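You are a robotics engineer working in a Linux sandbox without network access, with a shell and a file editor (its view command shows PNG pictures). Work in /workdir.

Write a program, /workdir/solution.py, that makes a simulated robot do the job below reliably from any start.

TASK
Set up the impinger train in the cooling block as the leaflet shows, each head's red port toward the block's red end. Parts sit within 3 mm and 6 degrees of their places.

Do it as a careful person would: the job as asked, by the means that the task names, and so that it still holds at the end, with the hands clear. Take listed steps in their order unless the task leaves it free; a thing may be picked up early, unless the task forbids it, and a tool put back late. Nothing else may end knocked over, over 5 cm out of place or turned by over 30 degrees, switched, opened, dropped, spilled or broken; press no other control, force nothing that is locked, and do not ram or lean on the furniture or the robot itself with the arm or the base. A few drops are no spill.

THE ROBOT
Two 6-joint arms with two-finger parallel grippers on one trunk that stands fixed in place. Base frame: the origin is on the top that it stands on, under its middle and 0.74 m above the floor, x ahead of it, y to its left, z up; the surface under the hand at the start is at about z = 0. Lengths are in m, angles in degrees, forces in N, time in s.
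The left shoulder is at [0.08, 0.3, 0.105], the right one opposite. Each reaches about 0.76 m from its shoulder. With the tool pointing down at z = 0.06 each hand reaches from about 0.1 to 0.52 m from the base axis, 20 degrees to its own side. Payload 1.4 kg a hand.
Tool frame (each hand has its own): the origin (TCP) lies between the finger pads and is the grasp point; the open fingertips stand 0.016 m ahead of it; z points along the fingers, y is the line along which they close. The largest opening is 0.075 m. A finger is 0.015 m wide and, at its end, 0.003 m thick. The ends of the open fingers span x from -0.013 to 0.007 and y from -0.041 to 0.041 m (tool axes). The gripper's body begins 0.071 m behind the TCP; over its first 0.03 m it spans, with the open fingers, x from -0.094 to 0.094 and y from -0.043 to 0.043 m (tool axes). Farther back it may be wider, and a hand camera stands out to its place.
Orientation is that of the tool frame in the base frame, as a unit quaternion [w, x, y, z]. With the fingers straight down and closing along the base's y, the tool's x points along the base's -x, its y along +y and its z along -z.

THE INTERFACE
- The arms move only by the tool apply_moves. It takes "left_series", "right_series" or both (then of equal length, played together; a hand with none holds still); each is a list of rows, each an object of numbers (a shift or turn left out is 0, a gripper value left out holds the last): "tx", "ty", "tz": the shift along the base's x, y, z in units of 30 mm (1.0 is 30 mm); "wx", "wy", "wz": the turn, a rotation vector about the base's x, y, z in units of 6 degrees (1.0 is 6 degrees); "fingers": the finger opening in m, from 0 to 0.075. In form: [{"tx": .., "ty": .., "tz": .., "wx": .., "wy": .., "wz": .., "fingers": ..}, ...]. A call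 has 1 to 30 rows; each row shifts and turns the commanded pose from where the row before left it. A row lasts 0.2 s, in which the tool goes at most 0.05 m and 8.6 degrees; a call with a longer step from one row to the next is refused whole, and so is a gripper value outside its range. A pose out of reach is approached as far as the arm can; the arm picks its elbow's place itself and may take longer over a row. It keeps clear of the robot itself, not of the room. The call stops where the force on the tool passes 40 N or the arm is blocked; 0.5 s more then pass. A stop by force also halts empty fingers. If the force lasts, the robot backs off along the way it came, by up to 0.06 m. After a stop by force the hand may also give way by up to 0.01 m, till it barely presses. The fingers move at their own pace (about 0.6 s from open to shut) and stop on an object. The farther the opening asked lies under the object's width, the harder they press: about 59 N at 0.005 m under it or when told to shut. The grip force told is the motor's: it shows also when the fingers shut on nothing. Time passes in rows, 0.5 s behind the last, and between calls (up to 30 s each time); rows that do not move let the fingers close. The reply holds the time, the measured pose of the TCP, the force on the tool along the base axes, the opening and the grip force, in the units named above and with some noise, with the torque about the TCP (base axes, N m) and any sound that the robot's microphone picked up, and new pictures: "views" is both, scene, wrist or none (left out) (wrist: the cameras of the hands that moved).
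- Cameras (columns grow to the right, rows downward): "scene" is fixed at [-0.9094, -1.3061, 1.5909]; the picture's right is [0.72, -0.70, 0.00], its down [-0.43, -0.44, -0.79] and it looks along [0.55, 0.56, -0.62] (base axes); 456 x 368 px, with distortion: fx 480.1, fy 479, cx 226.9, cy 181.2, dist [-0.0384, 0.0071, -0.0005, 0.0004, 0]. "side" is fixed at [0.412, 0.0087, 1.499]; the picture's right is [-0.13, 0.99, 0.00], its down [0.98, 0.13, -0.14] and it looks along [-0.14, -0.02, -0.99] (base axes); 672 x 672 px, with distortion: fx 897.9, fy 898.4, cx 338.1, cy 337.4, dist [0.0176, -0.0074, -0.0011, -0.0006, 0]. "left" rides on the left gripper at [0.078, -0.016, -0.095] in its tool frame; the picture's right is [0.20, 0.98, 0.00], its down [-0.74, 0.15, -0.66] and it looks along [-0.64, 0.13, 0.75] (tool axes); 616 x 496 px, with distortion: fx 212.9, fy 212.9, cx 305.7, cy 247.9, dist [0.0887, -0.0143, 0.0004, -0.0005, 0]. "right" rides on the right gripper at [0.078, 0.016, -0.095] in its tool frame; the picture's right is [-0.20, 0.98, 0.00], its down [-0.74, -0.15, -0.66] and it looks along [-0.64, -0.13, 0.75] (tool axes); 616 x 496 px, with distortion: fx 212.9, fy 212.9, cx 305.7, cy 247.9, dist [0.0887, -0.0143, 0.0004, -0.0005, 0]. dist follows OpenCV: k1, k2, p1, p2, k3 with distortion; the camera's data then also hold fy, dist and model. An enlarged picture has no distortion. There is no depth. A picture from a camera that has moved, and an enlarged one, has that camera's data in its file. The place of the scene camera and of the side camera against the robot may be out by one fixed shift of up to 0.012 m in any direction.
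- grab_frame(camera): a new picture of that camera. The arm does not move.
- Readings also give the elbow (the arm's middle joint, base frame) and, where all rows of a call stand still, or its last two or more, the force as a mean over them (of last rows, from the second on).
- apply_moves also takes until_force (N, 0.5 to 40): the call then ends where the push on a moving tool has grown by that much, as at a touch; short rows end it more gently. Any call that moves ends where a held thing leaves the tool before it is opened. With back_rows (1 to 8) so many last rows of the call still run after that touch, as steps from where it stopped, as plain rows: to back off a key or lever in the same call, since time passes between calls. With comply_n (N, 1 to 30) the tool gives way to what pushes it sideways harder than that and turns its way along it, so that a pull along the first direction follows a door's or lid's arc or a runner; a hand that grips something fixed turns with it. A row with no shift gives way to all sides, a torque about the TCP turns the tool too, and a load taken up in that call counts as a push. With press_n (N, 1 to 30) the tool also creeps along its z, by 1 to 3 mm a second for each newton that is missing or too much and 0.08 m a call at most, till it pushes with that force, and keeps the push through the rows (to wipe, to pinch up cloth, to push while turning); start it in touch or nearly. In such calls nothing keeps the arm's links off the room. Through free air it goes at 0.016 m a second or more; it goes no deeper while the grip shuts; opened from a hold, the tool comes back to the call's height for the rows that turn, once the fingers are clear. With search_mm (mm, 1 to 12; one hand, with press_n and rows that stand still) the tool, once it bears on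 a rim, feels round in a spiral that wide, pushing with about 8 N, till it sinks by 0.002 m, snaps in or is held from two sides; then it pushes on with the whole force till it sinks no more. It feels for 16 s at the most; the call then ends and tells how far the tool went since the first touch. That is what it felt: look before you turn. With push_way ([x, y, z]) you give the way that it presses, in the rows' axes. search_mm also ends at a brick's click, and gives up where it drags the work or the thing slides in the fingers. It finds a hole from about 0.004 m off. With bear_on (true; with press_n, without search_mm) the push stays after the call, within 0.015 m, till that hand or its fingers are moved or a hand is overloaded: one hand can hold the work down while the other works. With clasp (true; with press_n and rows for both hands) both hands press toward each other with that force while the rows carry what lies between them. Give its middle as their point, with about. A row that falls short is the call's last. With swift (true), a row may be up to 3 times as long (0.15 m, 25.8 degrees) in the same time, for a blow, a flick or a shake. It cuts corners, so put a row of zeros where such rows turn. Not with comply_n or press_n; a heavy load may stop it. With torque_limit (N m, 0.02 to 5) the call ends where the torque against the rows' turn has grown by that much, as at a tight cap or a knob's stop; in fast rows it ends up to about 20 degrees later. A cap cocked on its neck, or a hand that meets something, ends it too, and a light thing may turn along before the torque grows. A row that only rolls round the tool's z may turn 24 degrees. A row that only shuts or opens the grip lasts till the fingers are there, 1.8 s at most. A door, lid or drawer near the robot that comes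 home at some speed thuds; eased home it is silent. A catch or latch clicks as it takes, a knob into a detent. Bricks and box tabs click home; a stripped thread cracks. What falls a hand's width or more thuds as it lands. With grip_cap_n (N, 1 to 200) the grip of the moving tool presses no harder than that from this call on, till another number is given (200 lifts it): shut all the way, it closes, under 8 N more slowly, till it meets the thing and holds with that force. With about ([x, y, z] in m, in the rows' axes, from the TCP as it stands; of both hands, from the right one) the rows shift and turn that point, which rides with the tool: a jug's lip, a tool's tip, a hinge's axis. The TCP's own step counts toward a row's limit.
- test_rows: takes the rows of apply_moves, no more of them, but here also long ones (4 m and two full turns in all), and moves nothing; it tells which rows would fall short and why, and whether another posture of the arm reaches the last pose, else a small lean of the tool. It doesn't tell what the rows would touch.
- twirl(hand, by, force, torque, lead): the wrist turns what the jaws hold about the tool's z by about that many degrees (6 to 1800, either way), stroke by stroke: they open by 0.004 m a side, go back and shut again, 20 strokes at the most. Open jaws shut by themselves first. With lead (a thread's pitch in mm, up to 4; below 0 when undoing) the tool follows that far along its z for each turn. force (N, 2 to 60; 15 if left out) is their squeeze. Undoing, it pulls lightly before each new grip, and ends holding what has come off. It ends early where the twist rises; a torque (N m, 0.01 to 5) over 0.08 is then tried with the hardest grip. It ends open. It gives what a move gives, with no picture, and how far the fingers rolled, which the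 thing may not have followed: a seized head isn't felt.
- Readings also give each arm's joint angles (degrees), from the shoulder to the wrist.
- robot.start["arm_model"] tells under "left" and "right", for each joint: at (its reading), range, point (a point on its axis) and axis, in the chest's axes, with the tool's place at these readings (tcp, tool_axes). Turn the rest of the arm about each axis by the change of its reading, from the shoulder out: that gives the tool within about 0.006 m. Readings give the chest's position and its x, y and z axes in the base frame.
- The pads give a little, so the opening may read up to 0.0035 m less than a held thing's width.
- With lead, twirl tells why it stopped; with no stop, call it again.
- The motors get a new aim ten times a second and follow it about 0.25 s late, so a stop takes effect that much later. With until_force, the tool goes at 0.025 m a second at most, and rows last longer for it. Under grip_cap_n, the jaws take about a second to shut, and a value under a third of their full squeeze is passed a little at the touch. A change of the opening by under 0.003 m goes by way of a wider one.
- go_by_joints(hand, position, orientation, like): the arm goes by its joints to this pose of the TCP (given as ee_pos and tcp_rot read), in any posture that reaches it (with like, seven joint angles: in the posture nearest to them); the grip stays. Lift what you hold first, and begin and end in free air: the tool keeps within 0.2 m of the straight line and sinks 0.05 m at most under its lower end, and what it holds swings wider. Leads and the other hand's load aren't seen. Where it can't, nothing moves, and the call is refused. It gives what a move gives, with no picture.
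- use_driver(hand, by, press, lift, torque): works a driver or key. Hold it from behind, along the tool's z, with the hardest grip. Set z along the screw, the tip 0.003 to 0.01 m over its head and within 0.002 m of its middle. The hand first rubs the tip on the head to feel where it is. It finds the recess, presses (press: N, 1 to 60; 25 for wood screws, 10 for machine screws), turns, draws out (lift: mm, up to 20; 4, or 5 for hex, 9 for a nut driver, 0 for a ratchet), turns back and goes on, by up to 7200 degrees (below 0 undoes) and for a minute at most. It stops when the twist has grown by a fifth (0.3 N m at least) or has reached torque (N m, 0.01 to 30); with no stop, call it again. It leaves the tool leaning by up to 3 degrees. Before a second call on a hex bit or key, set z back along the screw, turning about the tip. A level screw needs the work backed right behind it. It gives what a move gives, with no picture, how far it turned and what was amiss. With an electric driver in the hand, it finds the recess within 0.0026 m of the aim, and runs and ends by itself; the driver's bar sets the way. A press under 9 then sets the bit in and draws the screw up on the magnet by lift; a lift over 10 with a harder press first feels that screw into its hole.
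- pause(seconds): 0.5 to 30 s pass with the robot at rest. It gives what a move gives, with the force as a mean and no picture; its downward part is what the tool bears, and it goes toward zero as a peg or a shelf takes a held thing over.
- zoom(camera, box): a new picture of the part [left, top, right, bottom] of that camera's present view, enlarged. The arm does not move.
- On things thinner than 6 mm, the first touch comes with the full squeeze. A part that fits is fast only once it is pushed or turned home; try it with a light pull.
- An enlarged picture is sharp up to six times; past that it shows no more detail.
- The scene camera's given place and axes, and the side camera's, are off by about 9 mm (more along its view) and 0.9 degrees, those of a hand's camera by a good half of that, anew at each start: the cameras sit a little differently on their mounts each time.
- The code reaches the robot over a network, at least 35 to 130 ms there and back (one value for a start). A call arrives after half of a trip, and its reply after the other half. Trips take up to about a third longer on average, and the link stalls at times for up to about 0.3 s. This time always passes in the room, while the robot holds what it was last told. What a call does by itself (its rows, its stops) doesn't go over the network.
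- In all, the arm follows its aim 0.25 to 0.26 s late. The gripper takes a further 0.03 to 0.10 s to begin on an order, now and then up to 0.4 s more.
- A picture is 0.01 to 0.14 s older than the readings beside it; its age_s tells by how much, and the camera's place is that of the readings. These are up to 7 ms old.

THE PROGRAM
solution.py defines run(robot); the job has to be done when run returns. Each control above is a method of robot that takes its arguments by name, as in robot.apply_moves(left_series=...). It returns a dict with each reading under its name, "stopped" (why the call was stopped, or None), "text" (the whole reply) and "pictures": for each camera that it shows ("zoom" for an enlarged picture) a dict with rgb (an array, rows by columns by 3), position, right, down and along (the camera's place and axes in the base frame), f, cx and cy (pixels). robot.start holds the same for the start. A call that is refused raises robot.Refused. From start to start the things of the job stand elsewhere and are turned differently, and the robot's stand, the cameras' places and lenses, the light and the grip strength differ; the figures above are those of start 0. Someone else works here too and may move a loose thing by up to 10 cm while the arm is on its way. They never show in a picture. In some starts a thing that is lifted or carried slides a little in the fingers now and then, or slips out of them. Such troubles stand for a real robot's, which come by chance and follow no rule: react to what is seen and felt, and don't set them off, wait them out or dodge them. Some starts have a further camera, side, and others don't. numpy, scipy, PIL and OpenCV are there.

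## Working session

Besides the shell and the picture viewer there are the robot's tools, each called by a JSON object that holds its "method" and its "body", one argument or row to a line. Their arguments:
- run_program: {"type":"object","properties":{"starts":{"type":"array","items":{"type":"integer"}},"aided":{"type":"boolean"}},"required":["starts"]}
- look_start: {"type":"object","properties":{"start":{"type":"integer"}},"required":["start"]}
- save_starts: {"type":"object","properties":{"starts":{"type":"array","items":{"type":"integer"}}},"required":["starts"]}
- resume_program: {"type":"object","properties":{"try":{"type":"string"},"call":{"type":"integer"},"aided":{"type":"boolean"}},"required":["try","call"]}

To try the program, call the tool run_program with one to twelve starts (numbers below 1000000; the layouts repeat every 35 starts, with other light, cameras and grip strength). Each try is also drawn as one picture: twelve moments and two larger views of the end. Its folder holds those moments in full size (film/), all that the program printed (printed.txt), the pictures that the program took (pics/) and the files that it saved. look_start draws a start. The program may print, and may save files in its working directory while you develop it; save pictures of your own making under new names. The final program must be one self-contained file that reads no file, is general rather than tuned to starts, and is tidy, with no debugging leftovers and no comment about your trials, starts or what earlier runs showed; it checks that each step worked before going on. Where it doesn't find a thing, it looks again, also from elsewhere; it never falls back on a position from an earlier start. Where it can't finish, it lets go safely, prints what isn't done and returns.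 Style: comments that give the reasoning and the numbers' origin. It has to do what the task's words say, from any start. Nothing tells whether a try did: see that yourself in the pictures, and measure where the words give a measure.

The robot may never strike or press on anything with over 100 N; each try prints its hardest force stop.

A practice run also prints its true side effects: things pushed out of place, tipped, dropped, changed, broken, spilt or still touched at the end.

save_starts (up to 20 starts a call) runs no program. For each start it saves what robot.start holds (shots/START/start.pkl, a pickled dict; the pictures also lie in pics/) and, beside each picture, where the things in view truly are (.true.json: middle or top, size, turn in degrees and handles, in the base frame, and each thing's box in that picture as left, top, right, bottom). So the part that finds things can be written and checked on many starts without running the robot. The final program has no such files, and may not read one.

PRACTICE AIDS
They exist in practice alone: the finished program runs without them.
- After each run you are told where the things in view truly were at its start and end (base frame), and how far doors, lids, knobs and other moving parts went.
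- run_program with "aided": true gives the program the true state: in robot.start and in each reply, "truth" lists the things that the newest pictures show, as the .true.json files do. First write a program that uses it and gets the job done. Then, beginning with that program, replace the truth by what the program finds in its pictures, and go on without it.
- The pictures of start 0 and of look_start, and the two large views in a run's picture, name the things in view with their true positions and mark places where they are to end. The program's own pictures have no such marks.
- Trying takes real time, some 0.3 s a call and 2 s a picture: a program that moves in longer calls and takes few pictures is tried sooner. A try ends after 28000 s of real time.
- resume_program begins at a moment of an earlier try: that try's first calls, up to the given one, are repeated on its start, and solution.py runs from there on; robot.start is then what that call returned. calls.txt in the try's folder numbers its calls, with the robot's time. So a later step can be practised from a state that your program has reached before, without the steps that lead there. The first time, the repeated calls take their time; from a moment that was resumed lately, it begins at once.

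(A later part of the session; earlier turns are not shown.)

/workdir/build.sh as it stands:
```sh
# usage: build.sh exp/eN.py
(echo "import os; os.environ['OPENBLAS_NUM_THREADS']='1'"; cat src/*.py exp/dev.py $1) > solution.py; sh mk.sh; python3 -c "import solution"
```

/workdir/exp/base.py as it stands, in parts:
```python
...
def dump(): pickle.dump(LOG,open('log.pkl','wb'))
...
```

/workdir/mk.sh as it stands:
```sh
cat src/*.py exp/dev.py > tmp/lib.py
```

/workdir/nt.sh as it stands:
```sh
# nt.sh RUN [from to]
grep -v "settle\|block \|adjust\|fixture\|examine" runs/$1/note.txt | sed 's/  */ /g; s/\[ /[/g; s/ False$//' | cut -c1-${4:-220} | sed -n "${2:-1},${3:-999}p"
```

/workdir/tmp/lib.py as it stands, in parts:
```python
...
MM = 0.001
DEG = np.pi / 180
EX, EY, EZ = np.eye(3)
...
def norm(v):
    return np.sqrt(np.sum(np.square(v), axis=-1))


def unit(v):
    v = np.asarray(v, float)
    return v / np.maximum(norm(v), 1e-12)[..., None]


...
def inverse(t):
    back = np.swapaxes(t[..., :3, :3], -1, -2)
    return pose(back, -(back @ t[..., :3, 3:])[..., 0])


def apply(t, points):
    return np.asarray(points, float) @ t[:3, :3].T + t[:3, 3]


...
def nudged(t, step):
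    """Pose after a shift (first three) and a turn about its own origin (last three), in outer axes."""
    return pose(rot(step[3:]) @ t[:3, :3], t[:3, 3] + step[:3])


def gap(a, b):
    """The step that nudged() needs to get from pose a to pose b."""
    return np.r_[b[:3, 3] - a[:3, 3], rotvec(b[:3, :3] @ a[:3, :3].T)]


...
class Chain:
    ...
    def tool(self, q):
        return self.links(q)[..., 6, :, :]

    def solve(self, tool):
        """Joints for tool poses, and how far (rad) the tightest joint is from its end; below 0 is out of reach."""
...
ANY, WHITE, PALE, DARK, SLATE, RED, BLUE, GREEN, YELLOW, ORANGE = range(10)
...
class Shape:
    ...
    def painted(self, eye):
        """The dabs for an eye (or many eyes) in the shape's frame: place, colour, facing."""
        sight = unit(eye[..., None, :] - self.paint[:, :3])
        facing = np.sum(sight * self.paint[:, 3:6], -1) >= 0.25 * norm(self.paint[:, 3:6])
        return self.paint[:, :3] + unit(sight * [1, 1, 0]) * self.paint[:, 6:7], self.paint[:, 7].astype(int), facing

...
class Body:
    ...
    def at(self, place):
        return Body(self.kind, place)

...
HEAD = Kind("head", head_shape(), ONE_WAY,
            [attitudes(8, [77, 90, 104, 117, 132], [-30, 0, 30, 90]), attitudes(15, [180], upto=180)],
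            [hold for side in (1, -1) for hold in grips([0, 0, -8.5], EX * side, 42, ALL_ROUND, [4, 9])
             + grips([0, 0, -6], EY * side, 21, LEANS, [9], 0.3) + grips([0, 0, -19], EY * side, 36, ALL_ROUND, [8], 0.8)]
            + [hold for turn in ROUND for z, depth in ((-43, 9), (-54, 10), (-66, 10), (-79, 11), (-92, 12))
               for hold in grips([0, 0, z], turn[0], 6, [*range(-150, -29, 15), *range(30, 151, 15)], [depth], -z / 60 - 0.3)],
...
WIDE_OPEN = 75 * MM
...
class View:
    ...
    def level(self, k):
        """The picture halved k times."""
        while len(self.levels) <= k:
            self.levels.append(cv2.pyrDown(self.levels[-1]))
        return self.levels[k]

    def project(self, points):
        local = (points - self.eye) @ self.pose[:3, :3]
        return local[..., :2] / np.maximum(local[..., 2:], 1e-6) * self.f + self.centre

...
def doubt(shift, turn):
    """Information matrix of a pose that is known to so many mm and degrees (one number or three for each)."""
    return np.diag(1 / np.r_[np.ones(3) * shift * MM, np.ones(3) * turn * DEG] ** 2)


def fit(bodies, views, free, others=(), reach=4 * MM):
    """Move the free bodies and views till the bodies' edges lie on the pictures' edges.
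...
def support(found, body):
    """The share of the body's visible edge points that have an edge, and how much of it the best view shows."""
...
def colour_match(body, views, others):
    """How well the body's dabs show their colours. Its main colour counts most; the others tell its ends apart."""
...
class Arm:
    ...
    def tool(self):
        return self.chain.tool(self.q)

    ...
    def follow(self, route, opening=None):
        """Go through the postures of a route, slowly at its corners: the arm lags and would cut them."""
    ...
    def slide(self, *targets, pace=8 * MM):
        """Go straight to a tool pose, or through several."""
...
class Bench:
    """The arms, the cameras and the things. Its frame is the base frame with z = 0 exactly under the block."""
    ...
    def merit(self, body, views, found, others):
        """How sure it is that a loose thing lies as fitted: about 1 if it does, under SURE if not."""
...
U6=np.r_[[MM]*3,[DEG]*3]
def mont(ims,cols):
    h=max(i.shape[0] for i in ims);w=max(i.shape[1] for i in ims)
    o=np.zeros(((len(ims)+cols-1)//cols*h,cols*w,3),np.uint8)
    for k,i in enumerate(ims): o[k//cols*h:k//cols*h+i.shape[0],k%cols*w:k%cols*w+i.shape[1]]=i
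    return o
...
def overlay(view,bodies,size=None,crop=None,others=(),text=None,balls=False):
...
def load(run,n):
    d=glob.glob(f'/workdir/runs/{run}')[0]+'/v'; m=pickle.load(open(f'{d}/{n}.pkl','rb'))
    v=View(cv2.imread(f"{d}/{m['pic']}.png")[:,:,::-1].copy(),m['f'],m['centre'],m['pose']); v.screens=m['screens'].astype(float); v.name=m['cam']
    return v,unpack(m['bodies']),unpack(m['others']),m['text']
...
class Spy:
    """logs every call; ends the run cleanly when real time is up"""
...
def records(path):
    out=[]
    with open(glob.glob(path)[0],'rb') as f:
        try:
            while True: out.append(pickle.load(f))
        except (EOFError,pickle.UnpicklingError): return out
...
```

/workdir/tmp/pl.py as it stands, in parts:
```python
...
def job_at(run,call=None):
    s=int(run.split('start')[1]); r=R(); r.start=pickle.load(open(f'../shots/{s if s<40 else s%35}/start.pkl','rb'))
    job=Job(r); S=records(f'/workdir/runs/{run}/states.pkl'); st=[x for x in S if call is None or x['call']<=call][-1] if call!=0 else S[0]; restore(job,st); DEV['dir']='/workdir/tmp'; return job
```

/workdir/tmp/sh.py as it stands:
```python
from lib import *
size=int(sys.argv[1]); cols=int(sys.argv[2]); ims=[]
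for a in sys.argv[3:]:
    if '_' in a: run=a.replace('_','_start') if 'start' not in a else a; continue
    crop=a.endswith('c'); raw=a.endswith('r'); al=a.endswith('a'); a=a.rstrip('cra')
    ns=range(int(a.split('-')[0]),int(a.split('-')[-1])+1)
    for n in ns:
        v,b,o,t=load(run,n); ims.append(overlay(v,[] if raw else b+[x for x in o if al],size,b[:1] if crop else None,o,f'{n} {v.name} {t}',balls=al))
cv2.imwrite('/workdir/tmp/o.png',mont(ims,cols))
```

```bash
cd /workdir; for s in 12 17 16; do echo == $s; sh nt.sh 017_start$s 1 999 170 | grep -v refit | tail -34; done
```

```text
== 12
 828 1245 84 c489 in [-1.08 0.16 -2.93 -0.06 0.2 0.02] [0.7, -1.4, -1.1]
 830 1247 84 c490 home [0.62 -0.8 0.42 -0.57 -0.1 0.16] [-1.6, 4.2, -0.7] 
 832 1254 84 c495 measure [0.97 0.79] [0.84 0.9 0.9 ] off [0.03 -0.37 0.13] tilt 0.4 arm [-0.29 0.58 -1.67] yaw [165.06] left#204 right#205 side#206
 832 1254 84 c495 TURN 7 right from 165 by -165 cost 2.37 w 21 [31. 24. 74. 83. -0. 44.]
 845 1268 85 c500 measure [0.92 0.72] [0.89 0.99] off [0.05 -0.39 0.05] tilt 0.1 arm [-0.04 0.78 1.88] yaw [164.77] right#207 scene#208
 851 1274 85 c506 width 20.60 [-0.09 0.18 -1.25 -0.21 0.36 0.04]
 868 1308 86 c515 measure [0.93 0.75] [0.92 1.01 0.95] off [0.27 0.35 0.27] tilt 0.3 arm [0.66 1.23 2.06] yaw [-0.1] right#209 scene#210 side#211
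 868 1308 86 c515 TAKE head [450.4 -339.7 16.06] right cost 4.99 w 6 [6. 17. 114. 25. -24. 24.] [45. 77.94 60. ]
 876 1316 87 c517 neighbour head stand 0.55 [0.79 -0.81 1.65 0.23 0.13 0.35] #212
 876 1318 88 c518 again 0.92 [-1.86 0.43 -0.45 -0.15 0.36 0.05] ['#213']
 881 1323 88 c523 width 4.90 [-0.26 -0.43 -0.48 0.09 0.1 0.21]
 885 1332 89 c525 DOWN head [371.71 197.69 17.73] cost 2.52 [65. 50. 61. 46. -23. 26.]
 908 1358 90 c535 inspect left 0.85 ['#216']
 908 1359 91 c535 TAKE head [364.01 146.26 16.6 ] left cost 3.44 w 42 [2. 34. 97. 67. -27. 77.] [0. 0. 60.]
 914 1367 92 c538 again 0.76 [-2.01 -0.23 -2.97 16.7 92.82 -1.52] ['#217', '#218']
 914 1367 92 c538 TROUBLE the head lies otherwise than it seemed
 914 1368 93 c538 TAKE head [361.8 146.08 14.34] left cost 2.49 w 6 [-44. 12. 126. 25. 28. -57.] [0. 0. 60.]
 924 1379 94 c542 again 1.05 [4.25 0.98 4.21 -16.31 -92.44 0.68] ['#219', '#220']
 924 1379 94 c542 TROUBLE the head lies otherwise than it seemed
 924 1380 95 c542 TAKE head [365.98 147.06 17.17] left cost 4.43 w 42 [1. 34. 96. 68. -27. 77.] [0. 0. 60.]
 934 1392 96 c546 again 0.75 [-3.97 0.45 -3.59 -17.41 -86.71 0.93] ['#221', '#222']
 934 1392 96 c546 TROUBLE the head lies otherwise than it seemed
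 934 1394 97 c546 TAKE head [362.29 147.47 14.96] left cost 4.90 w 21 [-4. 31. 94. 69. -14. 83.] [0. 0. 60.]
 938 1400 98 c549 again 1.01 [0.47 -0.89 2.59 17.3 86.44 -1.51] ['#223', '#224']
 938 1400 98 c549 TROUBLE the head lies otherwise than it seemed
 938 1401 99 c549 TAKE head [362.16 146.69 16.55] left cost 3.95 w 6 [-25. 15. 110. 48. -14. -76.] [0. 0. 60.]
 947 1410 100 c552 again 0.91 [2.77 0.36 -0.85 -0.18 0.48 0.02] ['#225', '#226']
 953 1415 100 c557 width 4.90 [0.02 0.03 -0.92 -0.21 -0.06 0.04]
 955 1421 101 c559 DOWN head [189.32 97.9 18. ] cost 2.38 [-55. 13. 114. 57. 21. 54.]
 969 1440 102 c568 inspect left 1.00 ['#229']
 969 1440 102 c568 TAKE head [243.4 98.35 18.75] left cost 2.89 w 42 [-83. -17. 155. 26. 28. -100.] [0. 0. 60.]
 976 1448 103 c571 again 0.80 [-0.33 -3.24 -3. -84.97 1.83 -0.18] ['#230', '#231']
 976 1448 103 c571 TROUBLE the head lies otherwise than it seemed
 976 1448 103 c571 END 7
== 17
 549 876 65 c349 INSERT 6 head cost 1.96 facing 90 [-9. 6. 108. 51. -58. -73.]
 557 896 65 c355 measure [0.98 1.02] [1.09 0.91 0.95] off [0.19 3.84 97.79] tilt 0.7 arm [0.25 0.28 0.75] yaw [90.49] left#163 side#164 scene#165
 567 914 66 c362 measure [0.98 0.88] [0.85 0.92 0.96] off [-0.7 -1.74 15.21] tilt 0.4 arm [0.67 0.51 0.46] yaw [89.92] left#166 right#167 side#168
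 567 914 66 c362 aim 1.93 0.41
 574 924 66 c364 in [0.27 1.7 0.83 0.09 -0.54 -0.19] [-0.7, 0.2, 0.2]
 576 929 66 c365 home [0.46 0.42 0.03 -0.33 -0.3 0.03] [0.7, 0.5, 2.6] 
 579 936 66 c370 measure [1.03 0.86] [0.98 0.92 0.92] off [0.17 0.31 0.08] tilt 0.3 arm [0.13 -0.42 1.05] yaw [90.04] left#169 right#170 side#171
 579 936 67 c370 TURN 6 right from 90 by -90 cost 1.18 w 42 [47. 32. 70. 41. 29. 33.]
 590 947 67 c373 measure [1.04 0.74] [0.93] off [0.09 -0.03 0.17] tilt 0.4 arm [0.92 -1.88 0.5 ] yaw [89.92] right#173
 597 954 67 c379 width 41.60 [1.36 0.75 0.56 0.34 -0.1 -0.11]
 608 976 67 c385 measure [0.96 0.85] [0.92] off [0.11 0.33 0.1 ] tilt 0.2 arm [1.27 0.12 -1.15] yaw [-0.42] right#175
 608 978 69 c385 TAKE head [408.62 -211.22 15.09] right cost 4.23 w 6 [-5. 36. 93. 62. 44. 15.] [0. 0. 60.]
 616 990 71 c388 again 0.86 [-3.83 0.27 0.24 0.35 0.26 0.02] ['#176', '#177']
 624 997 71 c395 width 4.80 [-0.77 0.66 -0.08 0.38 0.24 -0.09]
 626 1002 72 c397 DOWN head [97.11 119.79 18.63] cost 1.89 [66. 15. 129. -5. 21. -69.]
 648 1032 74 c408 inspect left 1.00 ['#180']
 648 1033 74 c408 TAKE head [150.16 127.3 18.76] left cost 2.87 w 42 [-118. -5. 144. 49. 30. -50.] [0. 0. 60.]
 663 1048 75 c414 TROUBLE the left arm does not get there
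 663 1049 76 c414 TAKE head [150.16 127.3 18.76] left cost 3.87 w 42 [-118. -5. 144. 49. 30. -50.] [0. 0. 60.]
 668 1054 76 c418 TROUBLE the left arm does not get there
 668 1055 78 c418 TAKE head [150.16 127.3 18.76] left cost 3.19 w 42 [-61. -24. 148. 45. -5. 68.] [0. 0. 60.]
 676 1064 79 c421 again 0.99 [2.03 -0.69 -0.47 0.35 -0.42 0.54] ['#181', '#182']
 683 1072 79 c428 width 41.40 [1.1 -0.38 -0.35 -0.3 0.25 0.23]
 686 1077 79 c430 DOWN head [302. 414.75 18. ] cost 2.49 [35. 8. 120. 52. -0. 55.]
 698 1096 80 c439 inspect left 1.00 ['#185']
 698 1098 81 c439 TAKE head [297.14 470.49 16.19] left cost 3.35 w 42 [-2. -6. 147. 30. 31. -88.] [0. 0. 60.]
 705 1105 82 c441 again 0.94 [2.38 -1.39 -1.53 -0.34 82.6 0.81] ['#186']
 705 1105 82 c441 TROUBLE the head lies otherwise than it seemed
 705 1107 83 c441 TAKE head [299.47 469.1 15. ] left cost 2.76 w 6 [69. 3. 159. -17. -56. 40.] [0. 0. 60.]
 705 1108 85 c441 TROUBLE there is no free way for the left arm
 705 1110 87 c441 TAKE head [299.47 469.1 15. ] left cost 4.22 w 21 [8. -18. 151. 27. 13. -98.] [0. 0. 60.]
 713 1118 87 c443 again 0.96 [-1.4 1.11 2.45 -0.25 -82.04 -0.5 ] ['#187']
 713 1118 87 c443 TROUBLE the head lies otherwise than it seemed
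 713 1118 87 c443 END 6
== 16
 452 773 63 c311 width 41.70 [0.29 -0.68 -1.07 0.33 0.06 -0.22]
 463 796 63 c319 measure [1.02 1.02] [1.11 1.08 1.09] off [-0.02 -0.32 -0.04] tilt 0.1 arm [0.03 -1.34 1.03] yaw [83.17] left#147 side#148 scene#149
 463 796 63 c319 TURN 5 right from 83 by -83 cost 0.81 w 42 [38. 25. 72. 72. 11. 45.]
 475 809 64 c323 measure [1.01 0.87] [0.98 1.06] off [0.07 -0.37 -0.04] tilt 0.1 arm [0.83 -1.75 -0.21] yaw [83.1] right#150 scene#151
 482 816 64 c329 width 41.50 [0.2 -0.54 -2.28 -0.26 0.19 -0.45]
 492 836 64 c336 measure [1.01 1.05] [1.11 1.09] off [-0.37 0.04 0.41] tilt 0.3 arm [0.54 -0.1 0.07] yaw [0.08] right#152 scene#153
 492 838 66 c336 TAKE head [217.71 -391.48 15.44] right cost 3.32 w 21 [-73. -3. 138. 59. 12. -71.] [0. 0. 60.]
 504 853 68 c340 again 0.92 [-0.15 -0.91 5.1 65.08 47.94 0.57] ['#154', '#155']
 504 853 68 c340 TROUBLE the head lies otherwise than it seemed
 504 855 70 c340 TAKE head [503.39 25.07 46.96] left cost 2.75 w 6 [-24. 27. 107. -7. -19. 30.] [0. 0. 60.]
 513 867 72 c343 again 0.79 [-0.62 -1.6 -0.09 -0.26 -0.36 -0.12] ['#156', '#157']
 521 874 72 c349 width 4.80 [1.86 -0.33 0.66 -0.25 -0.37 0.1 ]
 524 879 73 c351 DOWN head [418.9 148.26 18. ] cost 1.15 [-45. 19. 124. 2. 31. -55.]
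 539 903 74 c363 inspect left 0.94 ['#160']
 539 905 76 c363 TAKE head [415.79 103.5 30.69] left cost 1.73 w 42 [-19. 29. 92. 54. -23. -75.] [0. 0. 60.]
 547 915 77 c366 again 1.01 [-0.97 1.71 -1.98 -0.64 -0.03 0.29] ['#161', '#162']
 554 922 77 c372 width 41.70 [-0.26 -0.4 -1.22 0.04 0.05 0.05]
 556 928 78 c374 DOWN head [120.5 134.78 18. ] cost 0.85 [-54. -9. 137. 52. -0. 54.]
 569 949 79 c382 inspect left 1.02 ['#165']
 569 949 79 c382 TAKE head [174.92 129.44 19.57] right cost 1.48 w 42 [98. 34. 94. 46. -31. 80.] [0. 0. 60.]
 569 952 81 c382 TROUBLE there is no free way for the right arm
 569 952 82 c382 TAKE head [174.92 129.44 19.57] left cost 2.12 w 42 [-70. -4. 132. 57. 18. 69.] [0. 0. 60.]
 574 959 82 c385 again 0.92 [-0.85 1.96 -1.09 0.37 0.11 0.11] ['#166', '#167']
 580 966 82 c390 width 41.70 [0.46 -1.28 0.8 -0.46 0.23 -0.04]
 583 971 82 c392 INSERT 6 head cost 1.47 facing 15 [-72. 58. 56. 57. 75. -99.]
 595 995 82 c396 TROUBLE the left arm does not get there
 595 995 82 c396 INSERT 6 head cost 2.47 facing 15 [-72. 58. 56. 57. 75. -99.]
 601 1005 82 c400 TROUBLE the left arm does not get there
 601 1006 83 c400 DOWN head [150.81 137. 18. ] cost 0.98 [-57. -15. 141. 45. 12. 56.]
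 621 1043 84 c411 inspect left 1.00 ['#170']
 621 1043 84 c411 TAKE head [202.64 139.73 19.15] left cost 1.82 w 42 [-81. -31. 156. 41. 12. -98.] [0. 0. 60.]
 627 1052 85 c414 again 1.06 [1.63 -0.89 -1.41 0.45 -0.61 -0.3 ] ['#171', '#172']
 634 1058 85 c420 TROUBLE something holds the left hand back
 634 1058 85 c420 END 5
```

```bash
cd /workdir/tmp; python3 sh.py 400 4 017_12 216c 217c 219c 221c 229c 230c 017_17 185c 186c 187c 017_16 154c 155c
```

```text
(no output)
```

View /workdir/tmp/o.png

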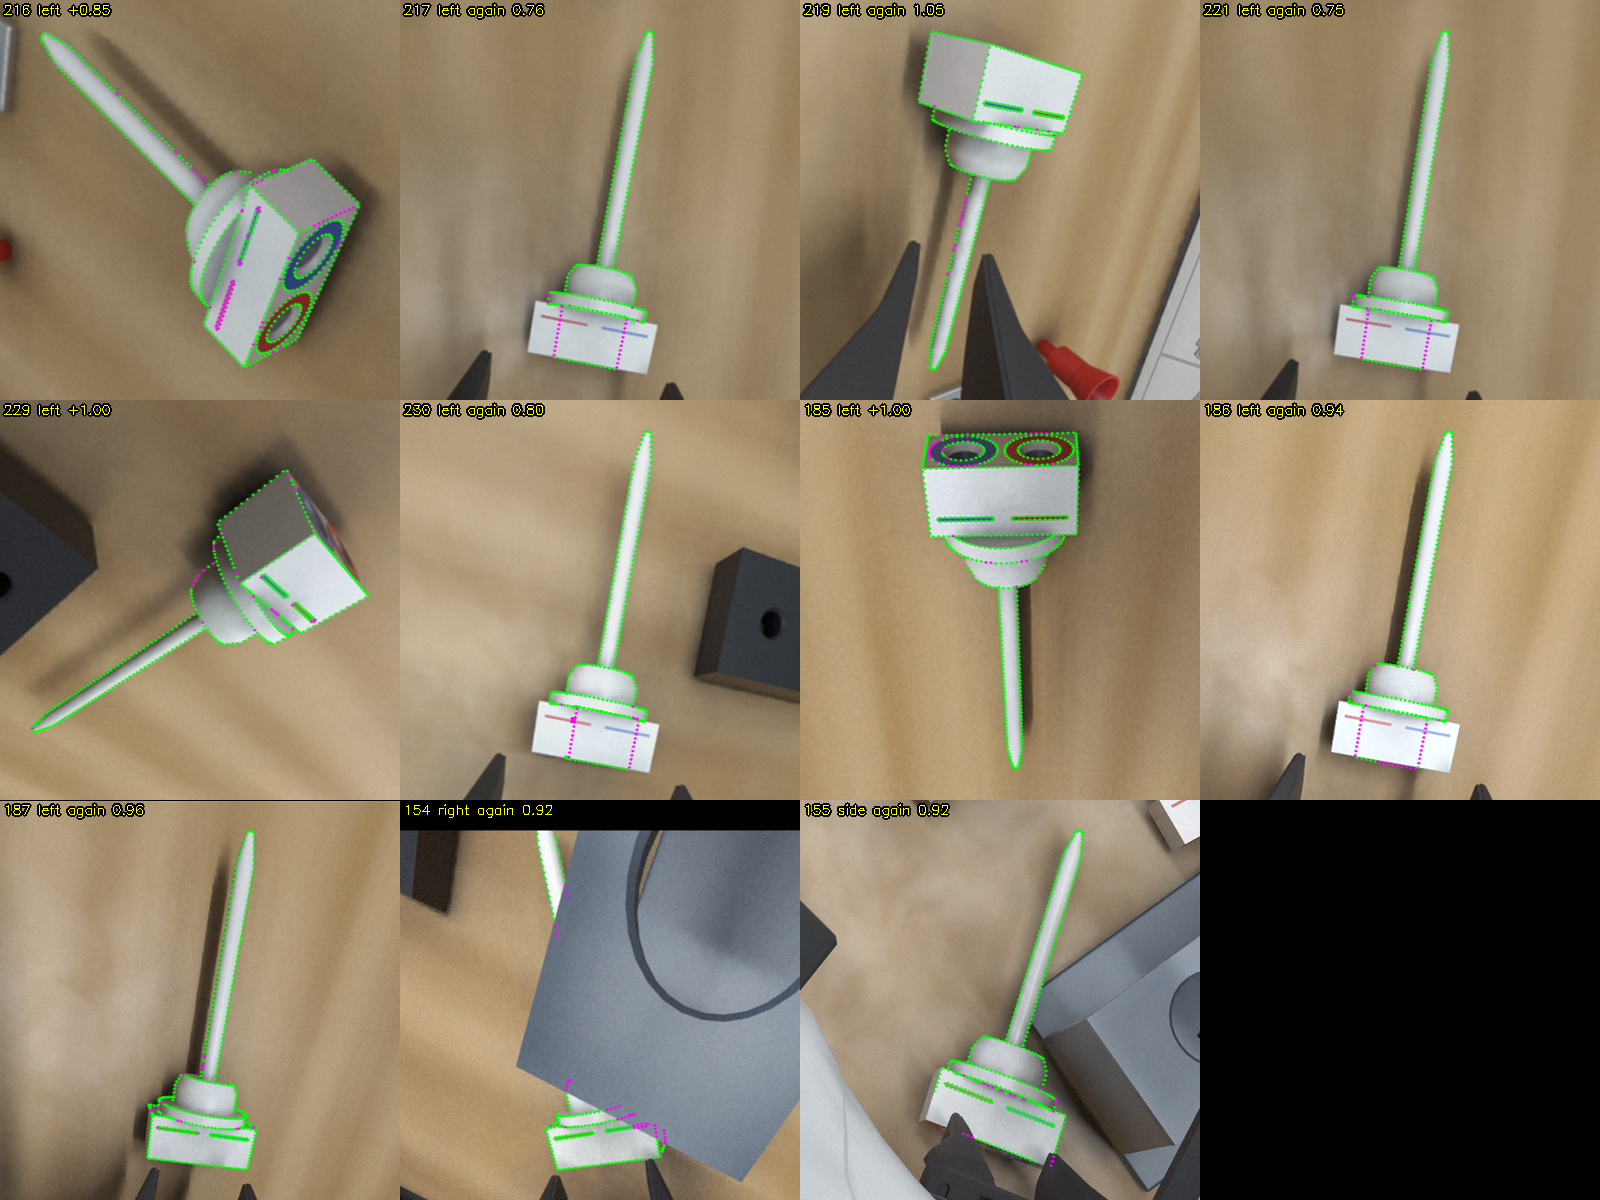

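```bash
cd /workdir/tmp; cat > t41.py <<'E'
from pl import *
ims=[]
for run,call,n in (('017_start12',535,217),('017_start12',568,230),('017_start17',439,186)):
    job=job_at(run,call); b=job.bench
    v,bs,o,t=load(run,n)
    body=min([t for t in b.things if t.kind is HEAD],key=lambda t:norm(t.middle-bs[0].middle))
    for x in (body.at(body.pose),bs[0]):
        found,_=fit([x],[v],{x:doubt([8,8,2],15)},o,6*MM); print(support(found,x),found[0].count,b.merit(x,[v],found,o),colour_match(x,[v],o),gap(body.pose,x.pose)/U6)
        ims.append(overlay(v,[x],500,[x]))
    x=body.at(body.pose); fit([x],[v],{x:doubt([8,8,2],15)},o,6*MM)
    eye = apply(inverse(x.pose), v.eye); pl_,col,keep=x.shape.painted(eye); uv=np.round(v.project(apply(x.pose,pl_))).astype(int)
    for (u,w),c in zip(uv[keep],col[keep]):
        if c>=RED: print(c,v.level(0)[w,u],cv2.cvtColor(v.level(0)[w:w+1,u:u+1].astype('f4')/255,cv2.COLOR_RGB2HSV).ravel(),end=' ')
    print()
cv2.imwrite('o.png',mont(ims[::2],3))
E
python3 t41.py
cat > mv.py <<'E'
from lib import *
run=sys.argv[1]; a,b=int(sys.argv[2]),int(sys.argv[3])
M=records(f'/workdir/runs/{run}/moves.pkl')
for k,(name,kw,r) in enumerate(M,1):
    if a<=k<=b and name=='apply_moves':
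        side='left' if 'left_series' in kw else 'right'; rows=kw[side+'_series']
        tot=np.array([[row.get(x,0) for x in ('tx','ty','tz','wx','wy','wz')] for row in rows]).sum(0)*[30,30,30,6,6,6]
        extra=[l for l in r['text'].split('\n') if not l.startswith(('left_','right_','t:','chest'))]
        print(k,side,len(rows),tot.round(1),'q',r[side+'_joint angles'],'pos',(np.array(r[side+'_ee_pos'])*1000).round(1),'F',r[side+'_contact_force'],'w',r[side+'_width'],r['stopped'],' '.join(extra)[:300])
E
python3 mv.py 017_start17 409 418; python3 mv.py 017_start16 393 400;  python3 mv.py 017_start16 412 420
```

```text
(0.7945426929182279, np.float64(1.0)) 333 0.8814895968085862 0.8868957161903381 [-1.11  0.18  0.18  0.73  0.92 -0.56]
(0.7789301708118805, np.float64(1.0)) 260 0.8951127673739419 0.934 [-2.21 -0.32 -3.65 16.88 95.31 -1.74]
5 [158 118 121] [355.5    0.25   0.62] 5 [155 114 117] [355.61   0.26   0.61] 5 [158 117 120] [355.61   0.26   0.62] 5 [158 117 119] [357.07   0.26   0.62] 6 [133 153 192] [219.66   0.31   0.75] 6 [127 147 188] [220.33   0.32   0.74] 6 [124 145 185] [219.34   0.33   0.73] 6 [120 141 184] [220.31   0.35   0.72] 
(0.8181149433548492, np.float64(1.0)) 332 0.9012703990442246 0.8776621222496033 [-0.94 -2.27  0.77  0.14  0.54 -0.02]
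(0.6408843488396635, np.float64(1.0)) 373 0.7364764962930976 0.934 [ -0.41  -3.19  -2.53 -79.89   1.78  -0.  ]
5 [196 151 155] [354.67   0.23   0.77] 5 [190 142 146] [355.     0.25   0.75] 5 [184 134 138] [355.2    0.27   0.72] 5 [183 133 136] [356.4    0.27   0.72] 6 [151 172 213] [219.68   0.29   0.84] 6 [145 167 211] [220.     0.31   0.83] 6 [140 162 207] [220.3    0.32   0.81] 6 [140 163 207] [219.4    0.32   0.81] 
(0.8384624474206313, np.float64(1.0)) 338 0.9157836712290518 0.8664869070053101 [ 1.64 -1.76  1.01 -0.62  0.52 -0.22]
(0.8162744784447188, np.float64(1.0)) 264 0.9380272259524973 0.934 [ 2.52 -1.32 -1.98 -0.25 82.79  0.97]
5 [208 161 167] [352.34   0.23   0.82] 5 [206 156 160] [355.2    0.24   0.81] 5 [196 143 148] [354.34   0.27   0.77] 5 [198 142 145] [356.79   0.28   0.78] 6 [165 185 230] [221.54   0.28   0.9 ] 6 [156 175 221] [222.46   0.29   0.87] 6 [159 179 227] [222.35   0.3    0.89] 6 [156 175 221] [222.46   0.29   0.87] 
409 right 30 [  26.9 -653.3  193.1  -34.8    4.9  -97.8] q [-68.0, -9.1, 0.0, 84.5, 75.7, 89.2, 0.9] pos [ 166.7 -556.6  253.6] F [-1.3, 3.0, -5.3] w 0.0117 None right joints allow a turn about the tool's z of: [120.0, -120.0]
410 right 1 [-9.4 -0.7  1.6 -0.   0.8 -1.1] q [-69.5, -9.2, 0.0, 84.0, 76.5, 89.8, 0.2] pos [ 156.8 -557.7  255.6] F [-0.6, 0.1, -1.5] w 0.0117 None right joints allow a turn about the tool's z of: [120.0, -120.0]
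411 left 23 [-166.4 -135.4  -63.5   35.5  -36.  -111. ] q [99.7, -10.4, 0.0, 131.7, 63.5, 111.7, -45.4] pos [121.7 122.9  75. ] F [1.1, 0.5, 0.9] w 0.0525 None left hand out of reach, approached as far as the arm can: row 19 (row 19: the arm would meet the robot's body; short by 0.013 m and 7.0 degrees) left joints allow a turn about the tool's z of: [70.0, -180.0]
412 left 7 [-52.5 -10.2  -8.6   0.4 -11.5 -26.1] q [99.9, -10.4, 0.0, 131.7, 63.6, 111.7, -45.3] pos [121.3 123.2  75. ] F [1.5, -0.4, 0.0] w 0.0525 None left hand out of reach, approached as far as the arm can: row 1 (row 1: the arm would meet the robot's body; short by 0.003 m and 2.0 degrees) left joints allow a turn about the tool's z of: [70.0, -180.0]
413 left 6 [-52.1 -10.5  -8.6   0.2 -11.4 -26. ] q [99.9, -10.4, 0.0, 131.7, 63.5, 111.7, -45.3] pos [121.2 123.1  75. ] F [0.4, -0.1, 0.6] w 0.0525 None left hand out of reach, approached as far as the arm can: row 1 (row 1: the arm would meet the robot's body; short by 0.004 m and 2.0 degrees) left joints allow a turn about the tool's z of: [70.0, -180.0]
414 left 6 [-52.  -10.4  -8.6   0.2 -11.5 -26. ] q [99.9, -10.4, 0.0, 131.7, 63.5, 111.7, -45.3] pos [121.2 123.1  75. ] F [0.4, 0.2, 0.4] w 0.0525 None left hand out of reach, approached as far as the arm can: row 1 (row 1: the arm would meet the robot's body; short by 0.004 m and 2.0 degrees) left joints allow a turn about the tool's z of: [70.0, -180.0]
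415 left 6 [-52.  -10.4  -8.6   0.2 -11.5 -26. ] q [99.9, -10.4, 0.0, 131.7, 63.5, 111.7, -45.3] pos [121.2 123.1  74.9] F [0.5, 0.0, 0.6] w 0.0525 None left hand out of reach, approached as far as the arm can: row 1 (row 1: the arm would meet the robot's body; short by 0.004 m and 2.0 degrees) left joints allow a turn about the tool's z of: [70.0, -180.0]
416 left 6 [-52.  -10.4  -8.5   0.2 -11.5 -26. ] q [99.9, -10.4, 0.0, 131.7, 63.5, 111.7, -45.3] pos [121.2 123.1  74.9] F [0.9, 0.0, 0.1] w 0.0525 None left hand out of reach, approached as far as the arm can: row 1 (row 1: the arm would meet the robot's body; short by 0.004 m and 2.0 degrees) left joints allow a turn about the tool's z of: [70.0, -180.0]
417 left 6 [-52.  -10.4  -8.5   0.2 -11.4 -26. ] q [99.9, -10.4, 0.0, 131.7, 63.5, 111.7, -45.3] pos [121.2 123.2  74.9] F [-0.1, 0.1, 1.2] w 0.0525 None left hand out of reach, approached as far as the arm can: row 1 (row 1: the arm would meet the robot's body; short by 0.004 m and 2.0 degrees) left joints allow a turn about the tool's z of: [70.0, -180.0]
418 left 6 [-52.  -10.5  -8.5   0.2 -11.4 -25.9] q [99.9, -10.4, 0.0, 131.7, 63.5, 111.7, -45.3] pos [121.2 123.2  74.9] F [0.6, 0.3, 0.8] w 0.0525 None left hand out of reach, approached as far as the arm can: row 1 (row 1: the arm would meet the robot's body; short by 0.003 m and 2.0 degrees) left joints allow a turn about the tool's z of: [70.0, -180.0]
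393 left 29 [ 239.1 -273.7  152.   122.3  -22.7 -102.9] q [72.2, 60.1, 0.0, 28.1, 84.9, 165.5, -102.3] pos [ 379.4 -133.5  231.6] F [-0.5, 9.0, -2.6] w 0.0417 None left joints allow a turn about the tool's z of: [10.0, -10.0]
394 left 8 [-3.7 -0.5 -0.8  0.8 -1.  -0.2] q [72.8, 59.3, 0.0, 30.9, 84.4, 166.8, -101.6] pos [ 374.  -134.3  230. ] F [0.0, 7.8, -2.0] w 0.0417 None left joints allow a turn about the tool's z of: [10.0, -10.0]
395 left 8 [ 1.7  0.3  0.8 -0.3 -0.1 -0.1] q [72.8, 59.5, 0.0, 31.6, 83.5, 167.3, -102.1] pos [ 374.  -135.8  226.9] F [-0.2, -1.5, -0.5] w 0.0417 None left joints allow a turn about the tool's z of: [10.0, -10.0]
396 left 4 [ 1.7  1.8  3.9 -0.9  0.3 -0.1] q [72.5, 57.9, 0.0, 33.8, 80.9, 166.4, -103.7] pos [ 377.  -134.8  228.3] F [-0.6, -0.4, -0.9] w 0.0417 None left joints allow a turn about the tool's z of: [10.0, -10.0]
397 left 4 [-1.3  0.8  2.5 -0.2 -0.3  0.2] q [72.6, 58.6, 0.0, 30.3, 84.1, 166.5, -102.2] pos [ 375.6 -132.5  237.6] F [0.0, 8.8, -1.8] w 0.0417 None left joints allow a turn about the tool's z of: [10.0, -10.0]
398 left 4 [ 0.1 -1.5 -6.8  0.7  0.1 -0.2] q [72.6, 57.7, 0.0, 34.7, 80.6, 166.5, -102.8] pos [ 376.  -134.   226.6] F [-0.5, -1.5, -0.2] w 0.0417 None left joints allow a turn about the tool's z of: [10.0, -10.0]
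399 left 4 [-0.3  0.   4.2  0.1 -0.2  0.2] q [72.6, 59.0, 0.0, 30.4, 83.8, 166.6, -102.2] pos [ 375.9 -133.7  234.4] F [-0.6, 3.8, -1.5] w 0.0417 None left joints allow a turn about the tool's z of: [10.0, -10.0]
400 left 4 [-0.2 -0.3 -3.6  0.4  0.  -0.1] q [72.5, 58.4, 0.0, 33.4, 81.9, 166.7, -102.8] pos [ 376.7 -133.9  226.6] F [-0.8, -11.0, 1.2] w 0.0417 None left joints allow a turn about the tool's z of: [10.0, -10.0]
412 left 25 [-116.7  -55.9  -36.6   -2.1  -54.8 -153.5] q [84.3, -36.4, 0.0, 148.9, 56.7, 104.6, -98.9] pos [159.6 147.8  60.3] F [1.6, -1.4, 0.6] w 0.0515 None left joints allow a turn about the tool's z of: [10.0, -90.0]
415 left 2 [  1.4  -3.6 -10.3   0.1  -1.   -0.9] q [84.9, -35.0, 0.0, 150.9, 53.0, 105.4, -99.4] pos [160.1 143.1  51.3] F [0.0, 0.3, 1.2] w 0.0515 None left joints allow a turn about the tool's z of: [10.0, -90.0]
416 left 1 [ 0.9  1.1 -1.3  0.3  0.  -0.1] q [84.6, -34.8, 0.0, 151.1, 52.8, 105.4, -100.4] pos [161.1 143.5  49.4] F [0.0, 0.2, 0.8] w 0.0515 None left joints allow a turn about the tool's z of: [10.0, -90.0]
417 left 4 [  6.2  -4.1 -24.2  -0.2   0.1   0.6] q [83.9, -34.5, 0.0, 152.1, 51.3, 105.3, -101.1] pos [163.  143.4  45.1] F [-0.4, -0.1, 1.6] w 0.0515 None left hand out of reach, approached as far as the arm can: row 2 (row 2: the arm would meet the robot's body; short by 0.006 m and 0.0 degrees) left joints allow a turn about the tool's z of: [10.0, -90.0]
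418 left 4 [  5.3  -4.7 -23.7  -0.3   0.3   0.6] q [83.9, -34.5, 0.0, 152.1, 51.3, 105.3, -101.1] pos [163.  143.4  45. ] F [-0.2, -0.3, 0.3] w 0.0515 None left hand out of reach, approached as far as the arm can: row 1 (row 1: the arm would meet the robot's body; short by 0.006 m and 0.0 degrees) left joints allow a turn about the tool's z of: [10.0, -90.0]
419 left 1 [ 0. -0.  0. -0. -0. -0.] q [83.9, -34.5, 0.0, 152.1, 51.3, 105.3, -101.1] pos [163.  143.5  45. ] F [-0.7, 0.2, 0.4] w 0.0515 None left joints allow a turn about the tool's z of: [10.0, -90.0]
420 left 5 [-9.7  7.3 38.1 -0.1 -0.1 -0. ] q [88.0, -38.2, 0.0, 145.2, 63.5, 105.9, -97.0] pos [152.7 152.3  80.3] F [2.6, -0.2, -1.4] w 0.0515 None left joints allow a turn about the tool's z of: [10.0, -250.0]
```

View /workdir/tmp/o.png

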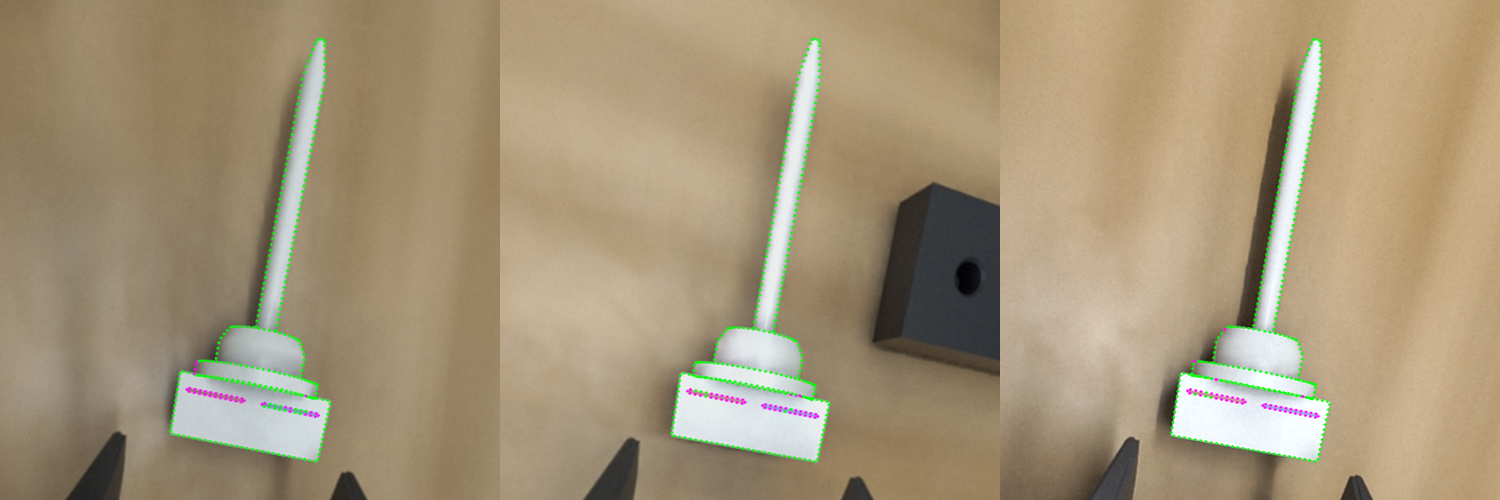

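```bash
cd /workdir; sed -n 95,171p src/10_geom.py
```

```text
# Arm kinematics
# ---------------------------------------------------------------------------

BACK_OFF = 40 * MM  # this far back, the fingertips are clear of any part


class Chain:
    """One arm in closed form. The link lengths are those of robot.start["arm_model"].

    Joints, counted alike for both arms: yaw, shoulder, elbow, wrist pitch,
    wrist swing (0 in the arm's plane) and roll.
    """
    SHOULDER_OUT, UPPER, FORE, FORE_UP, WRIST = 0.02, 0.264, 0.245, 0.06, 0.074
    HAND = np.array([0.044, 0, 0.1663])  # from the crossing of the last two axes to the TCP, tool axes
    DOWN = np.diag([-1.0, 1, -1])

    def __init__(self, side, start):
        model = start["arm_model"][side]
        self.foot = np.r_[model["point"][0][:2], round(start["chest position"][2], 3)]
        self.base = pose()  # a correction that holds round one posture only
        self.sign = np.array([-1, 1, 1, 1, 1, 1] if side == "left" else [1, 1, 1, 1, -1, -1])
        ends = np.array([self.from_reading(r) for r in np.transpose(model["range"])])
        self.low, self.high = ends.min(0), ends.max(0)

    def from_reading(self, degrees):
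        return (np.array(degrees)[[0, 1, 3, 4, 5, 6]] - [0, 0, 0, 0, 90, 0]) * self.sign * DEG

    def links(self, q):
        """Frames of the six links, each with its origin on its joint, and of the tool: (..., 7, 4, 4)."""
        q = np.asarray(q, float)
        r1 = axis_rot(2, q[..., 0])
        r2 = r1 @ axis_rot(1, q[..., 1])
        r3 = r2 @ axis_rot(1, q[..., 2] - np.pi / 2)
        r4 = r3 @ axis_rot(1, q[..., 3] - np.pi / 2)
        r5 = r4 @ axis_rot(0, q[..., 4])
        r6 = r5 @ axis_rot(2, q[..., 5])
        tool = r6 @ self.DOWN
        p2 = self.foot + r1[..., 0] * self.SHOULDER_OUT
        p3 = p2 + r2[..., 2] * self.UPPER
        p4 = p3 + r3 @ np.array([self.FORE, 0, self.FORE_UP])
        p5 = p4 - r4[..., 2] * self.WRIST
        return self.base @ pose(np.stack([r1, r2, r3, r4, r5, r6, tool], -3),
                                np.stack([self.foot + 0 * p2, p2, p3, p4, p5, p5, p5 + tool @ self.HAND], -2))

    def tool(self, q):
        return self.links(q)[..., 6, :, :]

    def solve(self, tool):
        """Joints for tool poses, and how far (rad) the tightest joint is from its end; below 0 is out of reach."""
        tool = inverse(self.base) @ tool
        r, p = tool[..., :3, :3], tool[..., :3, 3]
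        wrist = p - r @ self.HAND - self.foot
        yaw = np.arctan2(wrist[..., 1], wrist[..., 0])
        m = axis_rot(2, -yaw) @ r @ self.DOWN
        swing = -np.arcsin(np.clip(m[..., 1, 2], -1, 1))
        pitch = np.arctan2(m[..., 0, 2], m[..., 2, 2])
        roll = np.arctan2(m[..., 1, 0], m[..., 1, 1])
        out = norm(wrist[..., :2]) - self.SHOULDER_OUT + self.WRIST * np.sin(pitch)
        up = wrist[..., 2] + self.WRIST * np.cos(pitch)
        fore = np.hypot(self.FORE, self.FORE_UP)
        cosine = (out ** 2 + up ** 2 - self.UPPER ** 2 - fore ** 2) / (2 * self.UPPER * fore)
        bend = np.arccos(np.clip(cosine, -1, 1))
        shoulder = np.arctan2(out, up) - np.arctan2(fore * np.sin(bend), self.UPPER + fore * np.cos(bend))
        elbow = bend + np.arctan2(self.FORE_UP, self.FORE)
        q = np.stack([yaw, shoulder, elbow, wrap(pitch + np.pi - shoulder - elbow), swing, roll], -1)
        room = np.minimum(q - self.low, self.high - q).min(-1)
        # A stretched elbow, a wrist over the yaw axis and a wrist swung square to the arm are singular.
        room = np.minimum(room, bend - 15 * DEG - np.maximum(cosine - 1, 0))
        room = np.minimum(room, (norm(wrist[..., :2]) - 0.07) * 5)
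        return q, np.minimum(room, 80 * DEG - np.abs(swing))

    def backed(self, tool, by=BACK_OFF):
        """The tool drawn back. Where the wrist would meet its end on rising, it leans outward a little as it goes."""
        tool = shifted(tool, -tool[..., :3, 2] * by)
        q = self.solve(tool)[0]
        lean, yaw = np.clip(q[..., 3] - self.high[3] + 12 * DEG, 0, 10 * DEG * by / BACK_OFF), axis_rot(2, q[..., 0])
        return pose(yaw @ axis_rot(1, -lean) @ np.swapaxes(yaw, -1, -2) @ tool[..., :3, :3], tool[..., :3, 3])
```

```bash
cd /workdir; cat > exp/e8.py <<'E'
def run(robot):
    robot=Spy(robot,420)
    b=Bench(robot); out=[]
    try:
        for arm in b.arms:
            outward = unit((arm.tool[:3, 3] - arm.chain.foot) * [1, 1, 0])
            arm.slide(nudged(arm.tool, np.r_[EZ * 0.06 - outward * 0.03, np.cross(outward, EZ) * 0.2]), pace=20 * MM)
            arm.follow([arm.parked], WIDE_OPEN)
        rng=np.random.default_rng(int(abs(robot.start['left_ee_pos'][2])*1e4))
        arm=b.arms[int(os.getcwd().split('start')[1])%2]
        arm.follow([np.array([-30*arm.way,-10,95,70,0,0])*DEG])
        for n in range(1500):
            for _ in range(1000):
                q=rng.uniform([-140,-50,100,-30,-70,-115],[60,40,170,88,70,115])*DEG; q[0]*=arm.way
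                T=arm.chain.tool(q)
                if arm.chain.solve(T)[1]>2*DEG and 0.0<T[2,3]<0.25 and T[0,3]<0.24: break
            Q=np.linspace(arm.q,q,31); tools=arm.told.tool(Q); tools[0]=arm.reading
            rows=[dict(zip(("tx", "ty", "tz", "wx", "wy", "wz"), (gap(a,c)/np.repeat([30*MM,6*DEG],3)).tolist())) for a,c in zip(tools,tools[1:])]
            try: r=robot.test_rows(**{arm.side+'_series':rows})
            except robot.Refused as e: print(e); continue
            out.append((arm.side,Q,r['text']))
            if n<2: print(r['text'][:400])
    except OutOfTime: pass
    pickle.dump(out,open('body.pkl','wb')); print(len(out))
E
sh build.sh exp/e8.py; for s in 1 14; do echo == $s; sh nt.sh 017_start$s 1 999 190 | grep -v refit | tail -32; done
```

```text
== 1
1298 1986 137 c810 inspect left 0.81 ['#315', '#316']
1298 1986 137 c810 TAKE nipple [167.81 -166.8 20.43] right cost 1.85 w 8 [54. -25. 141. 52. -7. -23.] [0. 0. 60.]
1308 1996 138 c814 again 0.93 [2.16 8.44 -0.3 2.47 -0.59 0.04] ['#317', '#318']
1314 2000 138 c819 width 6.00 [1.27 3.18 3.42 0.92 -0.53 0.08]
1316 2003 138 c821 INSERT 13 nipple cost 0.32 facing -135 [-5. 6. 88. 72. -2. -10.]
1321 2009 139 c825 measure [0.93 0.97] [1.08 0.88] off [-3.9 1.8 31.76] tilt 6.8 arm [-0.49 0.45 1.69] yaw [-2.19] right#321 scene#322
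1332 2024 139 c832 measure [0.81 0.94] [1.09 0.98 0.84] off [0.74 0.74 16.6 ] tilt 1.1 arm [-0.51 0.33 1.1 ] yaw [-2.13] right#323 left#324 scene#325
1332 2024 139 c832 aim 1.04 1.10
1339 2034 139 c834 in [-1.53 0.57 0.33 -0.33 -0.13 -0.04] [1.4, 0.3, 1.6]
1342 2040 139 c835 home [-0.05 -0.56 0.3 0. -0.41 -0.08] [1.4, 0.1, 3.2] 
1345 2045 140 c840 measure [0.89 0.95] [1.09 0.99 0.85] off [0.94 -0.35 -0.22] tilt 1.4 arm [-1.08 0.08 1.02] yaw [-2.17] right#326 left#327 scene#328
1356 2053 140 c845 measure [0.81 1.23] [1.06 1.01] off [-0.24 0.14 -0.04] tilt 0.3 arm [1.77 -0.97 0.85] yaw [] right#329 scene#330
1356 2056 141 c847 measure [0.88 1.19] [1.04 0.97] off [-0.27 0.26 -0.07] tilt 0.4 arm [1.66 -1.44 0.46] yaw [] right#331 scene#332
1356 2059 142 c849 measure [0.7 1.12] [0.92 0.91] off [0.18 0.07 -0.06] tilt 0.3 arm [0.24 -1.22 0.66] yaw [] right#333 scene#334
1356 2062 142 c850 unmeasured ['right#336']
1372 2073 144 c855 unmeasured ['left#337', 'scene#338']
1376 2081 145 c859 unmeasured ['right#339', 'left#340', 'scene#341']
1381 2089 146 c862 unmeasured ['left#342', 'right#343']
1444 2177 155 c901 inspect right 0.54 ['#346', '#347']
1447 2182 155 c903 inspect left 0.48 ['#348', '#349']
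1458 2193 156 c907 inspect right 0.56 ['#350', '#351']
1468 2203 156 c911 TROUBLE no orange bottle is to be found
1498 2245 159 c929 inspect right 0.50 ['#353', '#354']
1503 2250 160 c931 inspect left 0.40 ['#355', '#356']
1508 2256 160 c933 inspect right 0.39 ['#357', '#358']
1561 2322 166 c959 TROUBLE no orange bottle is to be found
1649 2433 175 c1004 TROUBLE no orange bottle is to be found
1703 2513 182 c1038 inspect right 0.45 ['#366', '#367']
1711 2523 182 c1041 inspect left 0.48 ['#368', '#369']
1723 2535 183 c1045 inspect right 0.50 ['#370', '#371']
1759 2575 185 c1058 TROUBLE no orange bottle is to be found
1779 2601 186 c1069 END 3
== 14
 299 514 54 c210 home [-0.61 -0.13 0.3 -0.16 -0.24 -0.18] [-0.5, 0.5, 0.4] 
 302 522 55 c215 measure [0.88 1.31] [1.14 1.16 1.25] off [0.11 -0.21 -0.01] tilt 0.1 arm [-0.27 -0.3 -0.09] yaw [] left#111 right#112 side#113
 302 522 55 c215 TAKE orange bottle [171.39 52.12 51.21] right cost 0.04 w 32 [75. 17. 92. 57. 1. 2.] [0. 0. 60.]
 314 533 55 c220 again 0.79 [2.55 8.63 0.97 0.25 -0.1 0.09] ['#114', '#115']
 319 538 55 c224 width 31.00 [0.64 -0.4 -0.22 0.11 0.01 -0.06]
 321 543 55 c226 INSERT 4 orange bottle cost 0.00 facing 180 [16. 7. 102. 59. -8. -30.]
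 326 554 56 c230 measure [0.9 1.27] [1.02 1.07] off [-2.49 5.31 50.56] tilt 0.2 arm [0.73 2.55 2.54] yaw [] right#118 scene#119
 338 576 56 c240 measure [0.91 1.23] [1.02 1.07 1.05] off [2.45 0.26 43.35] tilt 0.6 arm [1.05 2.34 3.54] yaw [] right#120 left#121 scene#122
 338 576 56 c240 aim 2.47 0.59
 340 581 56 c245 measure [0.9 1.24] [1.02 1.08 1.05] off [2.65 0.28 43.16] tilt 0.9 arm [1.42 1.55 4.44] yaw [] right#123 left#124 scene#125
 340 581 56 c245 aim 2.66 0.89
 342 588 56 c250 measure [0.91 1.24] [1.03 1.08 1.05] off [2.96 0.29 42.98] tilt 1.2 arm [1.26 2.75 5.22] yaw [] right#126 left#127 scene#128
 342 588 56 c250 aim 2.97 1.20
 351 602 56 c254 in [0.85 0.7 9.21 0.59 -1.15 -0.21] [-3.8, 0.2, 29.8]
 354 611 56 c261 measure [0.89 1.25] [1.04 1.09 1.05] off [5.86 1.31 42.87] tilt 1.4 arm [3.04 2.68 10.8 ] yaw [] right#129 left#130 scene#131
 354 611 56 c261 aim 6.00 1.40
 356 618 57 c266 measure [0.88 1.24] [1.03 1.06 1.05] off [5.95 1.26 42.75] tilt 1.7 arm [2.92 3.03 11.9 ] yaw [] right#132 left#133 scene#134
 356 618 57 c266 aim 6.08 1.66
 360 622 57 c269 TROUBLE something holds the right hand back
 360 622 57 c269 INSERT 4 orange bottle cost 0.00 facing -120 [16. 8. 104. 58. 7. 28.]
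 365 637 58 c275 unmeasured ['right#136', 'left#137', 'side#138']
 365 637 58 c275 TROUBLE the orange bottle could not be measured against its place
 365 637 58 c275 INSERT 4 orange bottle cost 0.22 facing -90 [17. 8. 102. 63. 12. 58.]
 369 649 59 c280 unmeasured ['right#140', 'left#141', 'side#142']
 369 649 59 c280 TROUBLE the orange bottle could not be measured against its place
 369 649 59 c280 INSERT 4 orange bottle cost 0.24 facing 150 [15. 8. 102. 63. -11. -59.]
 378 669 61 c286 unmeasured ['right#144', 'left#145', 'side#146']
 378 669 61 c286 TROUBLE the orange bottle could not be measured against its place
 378 669 61 c286 INSERT 4 orange bottle cost 0.31 facing -150 [16. 7. 103. 57. -0. -1.]
 383 681 62 c291 unmeasured ['right#148', 'left#149', 'side#150']
 383 681 62 c291 TROUBLE the orange bottle could not be measured against its place
 383 681 62 c291 END 3
```

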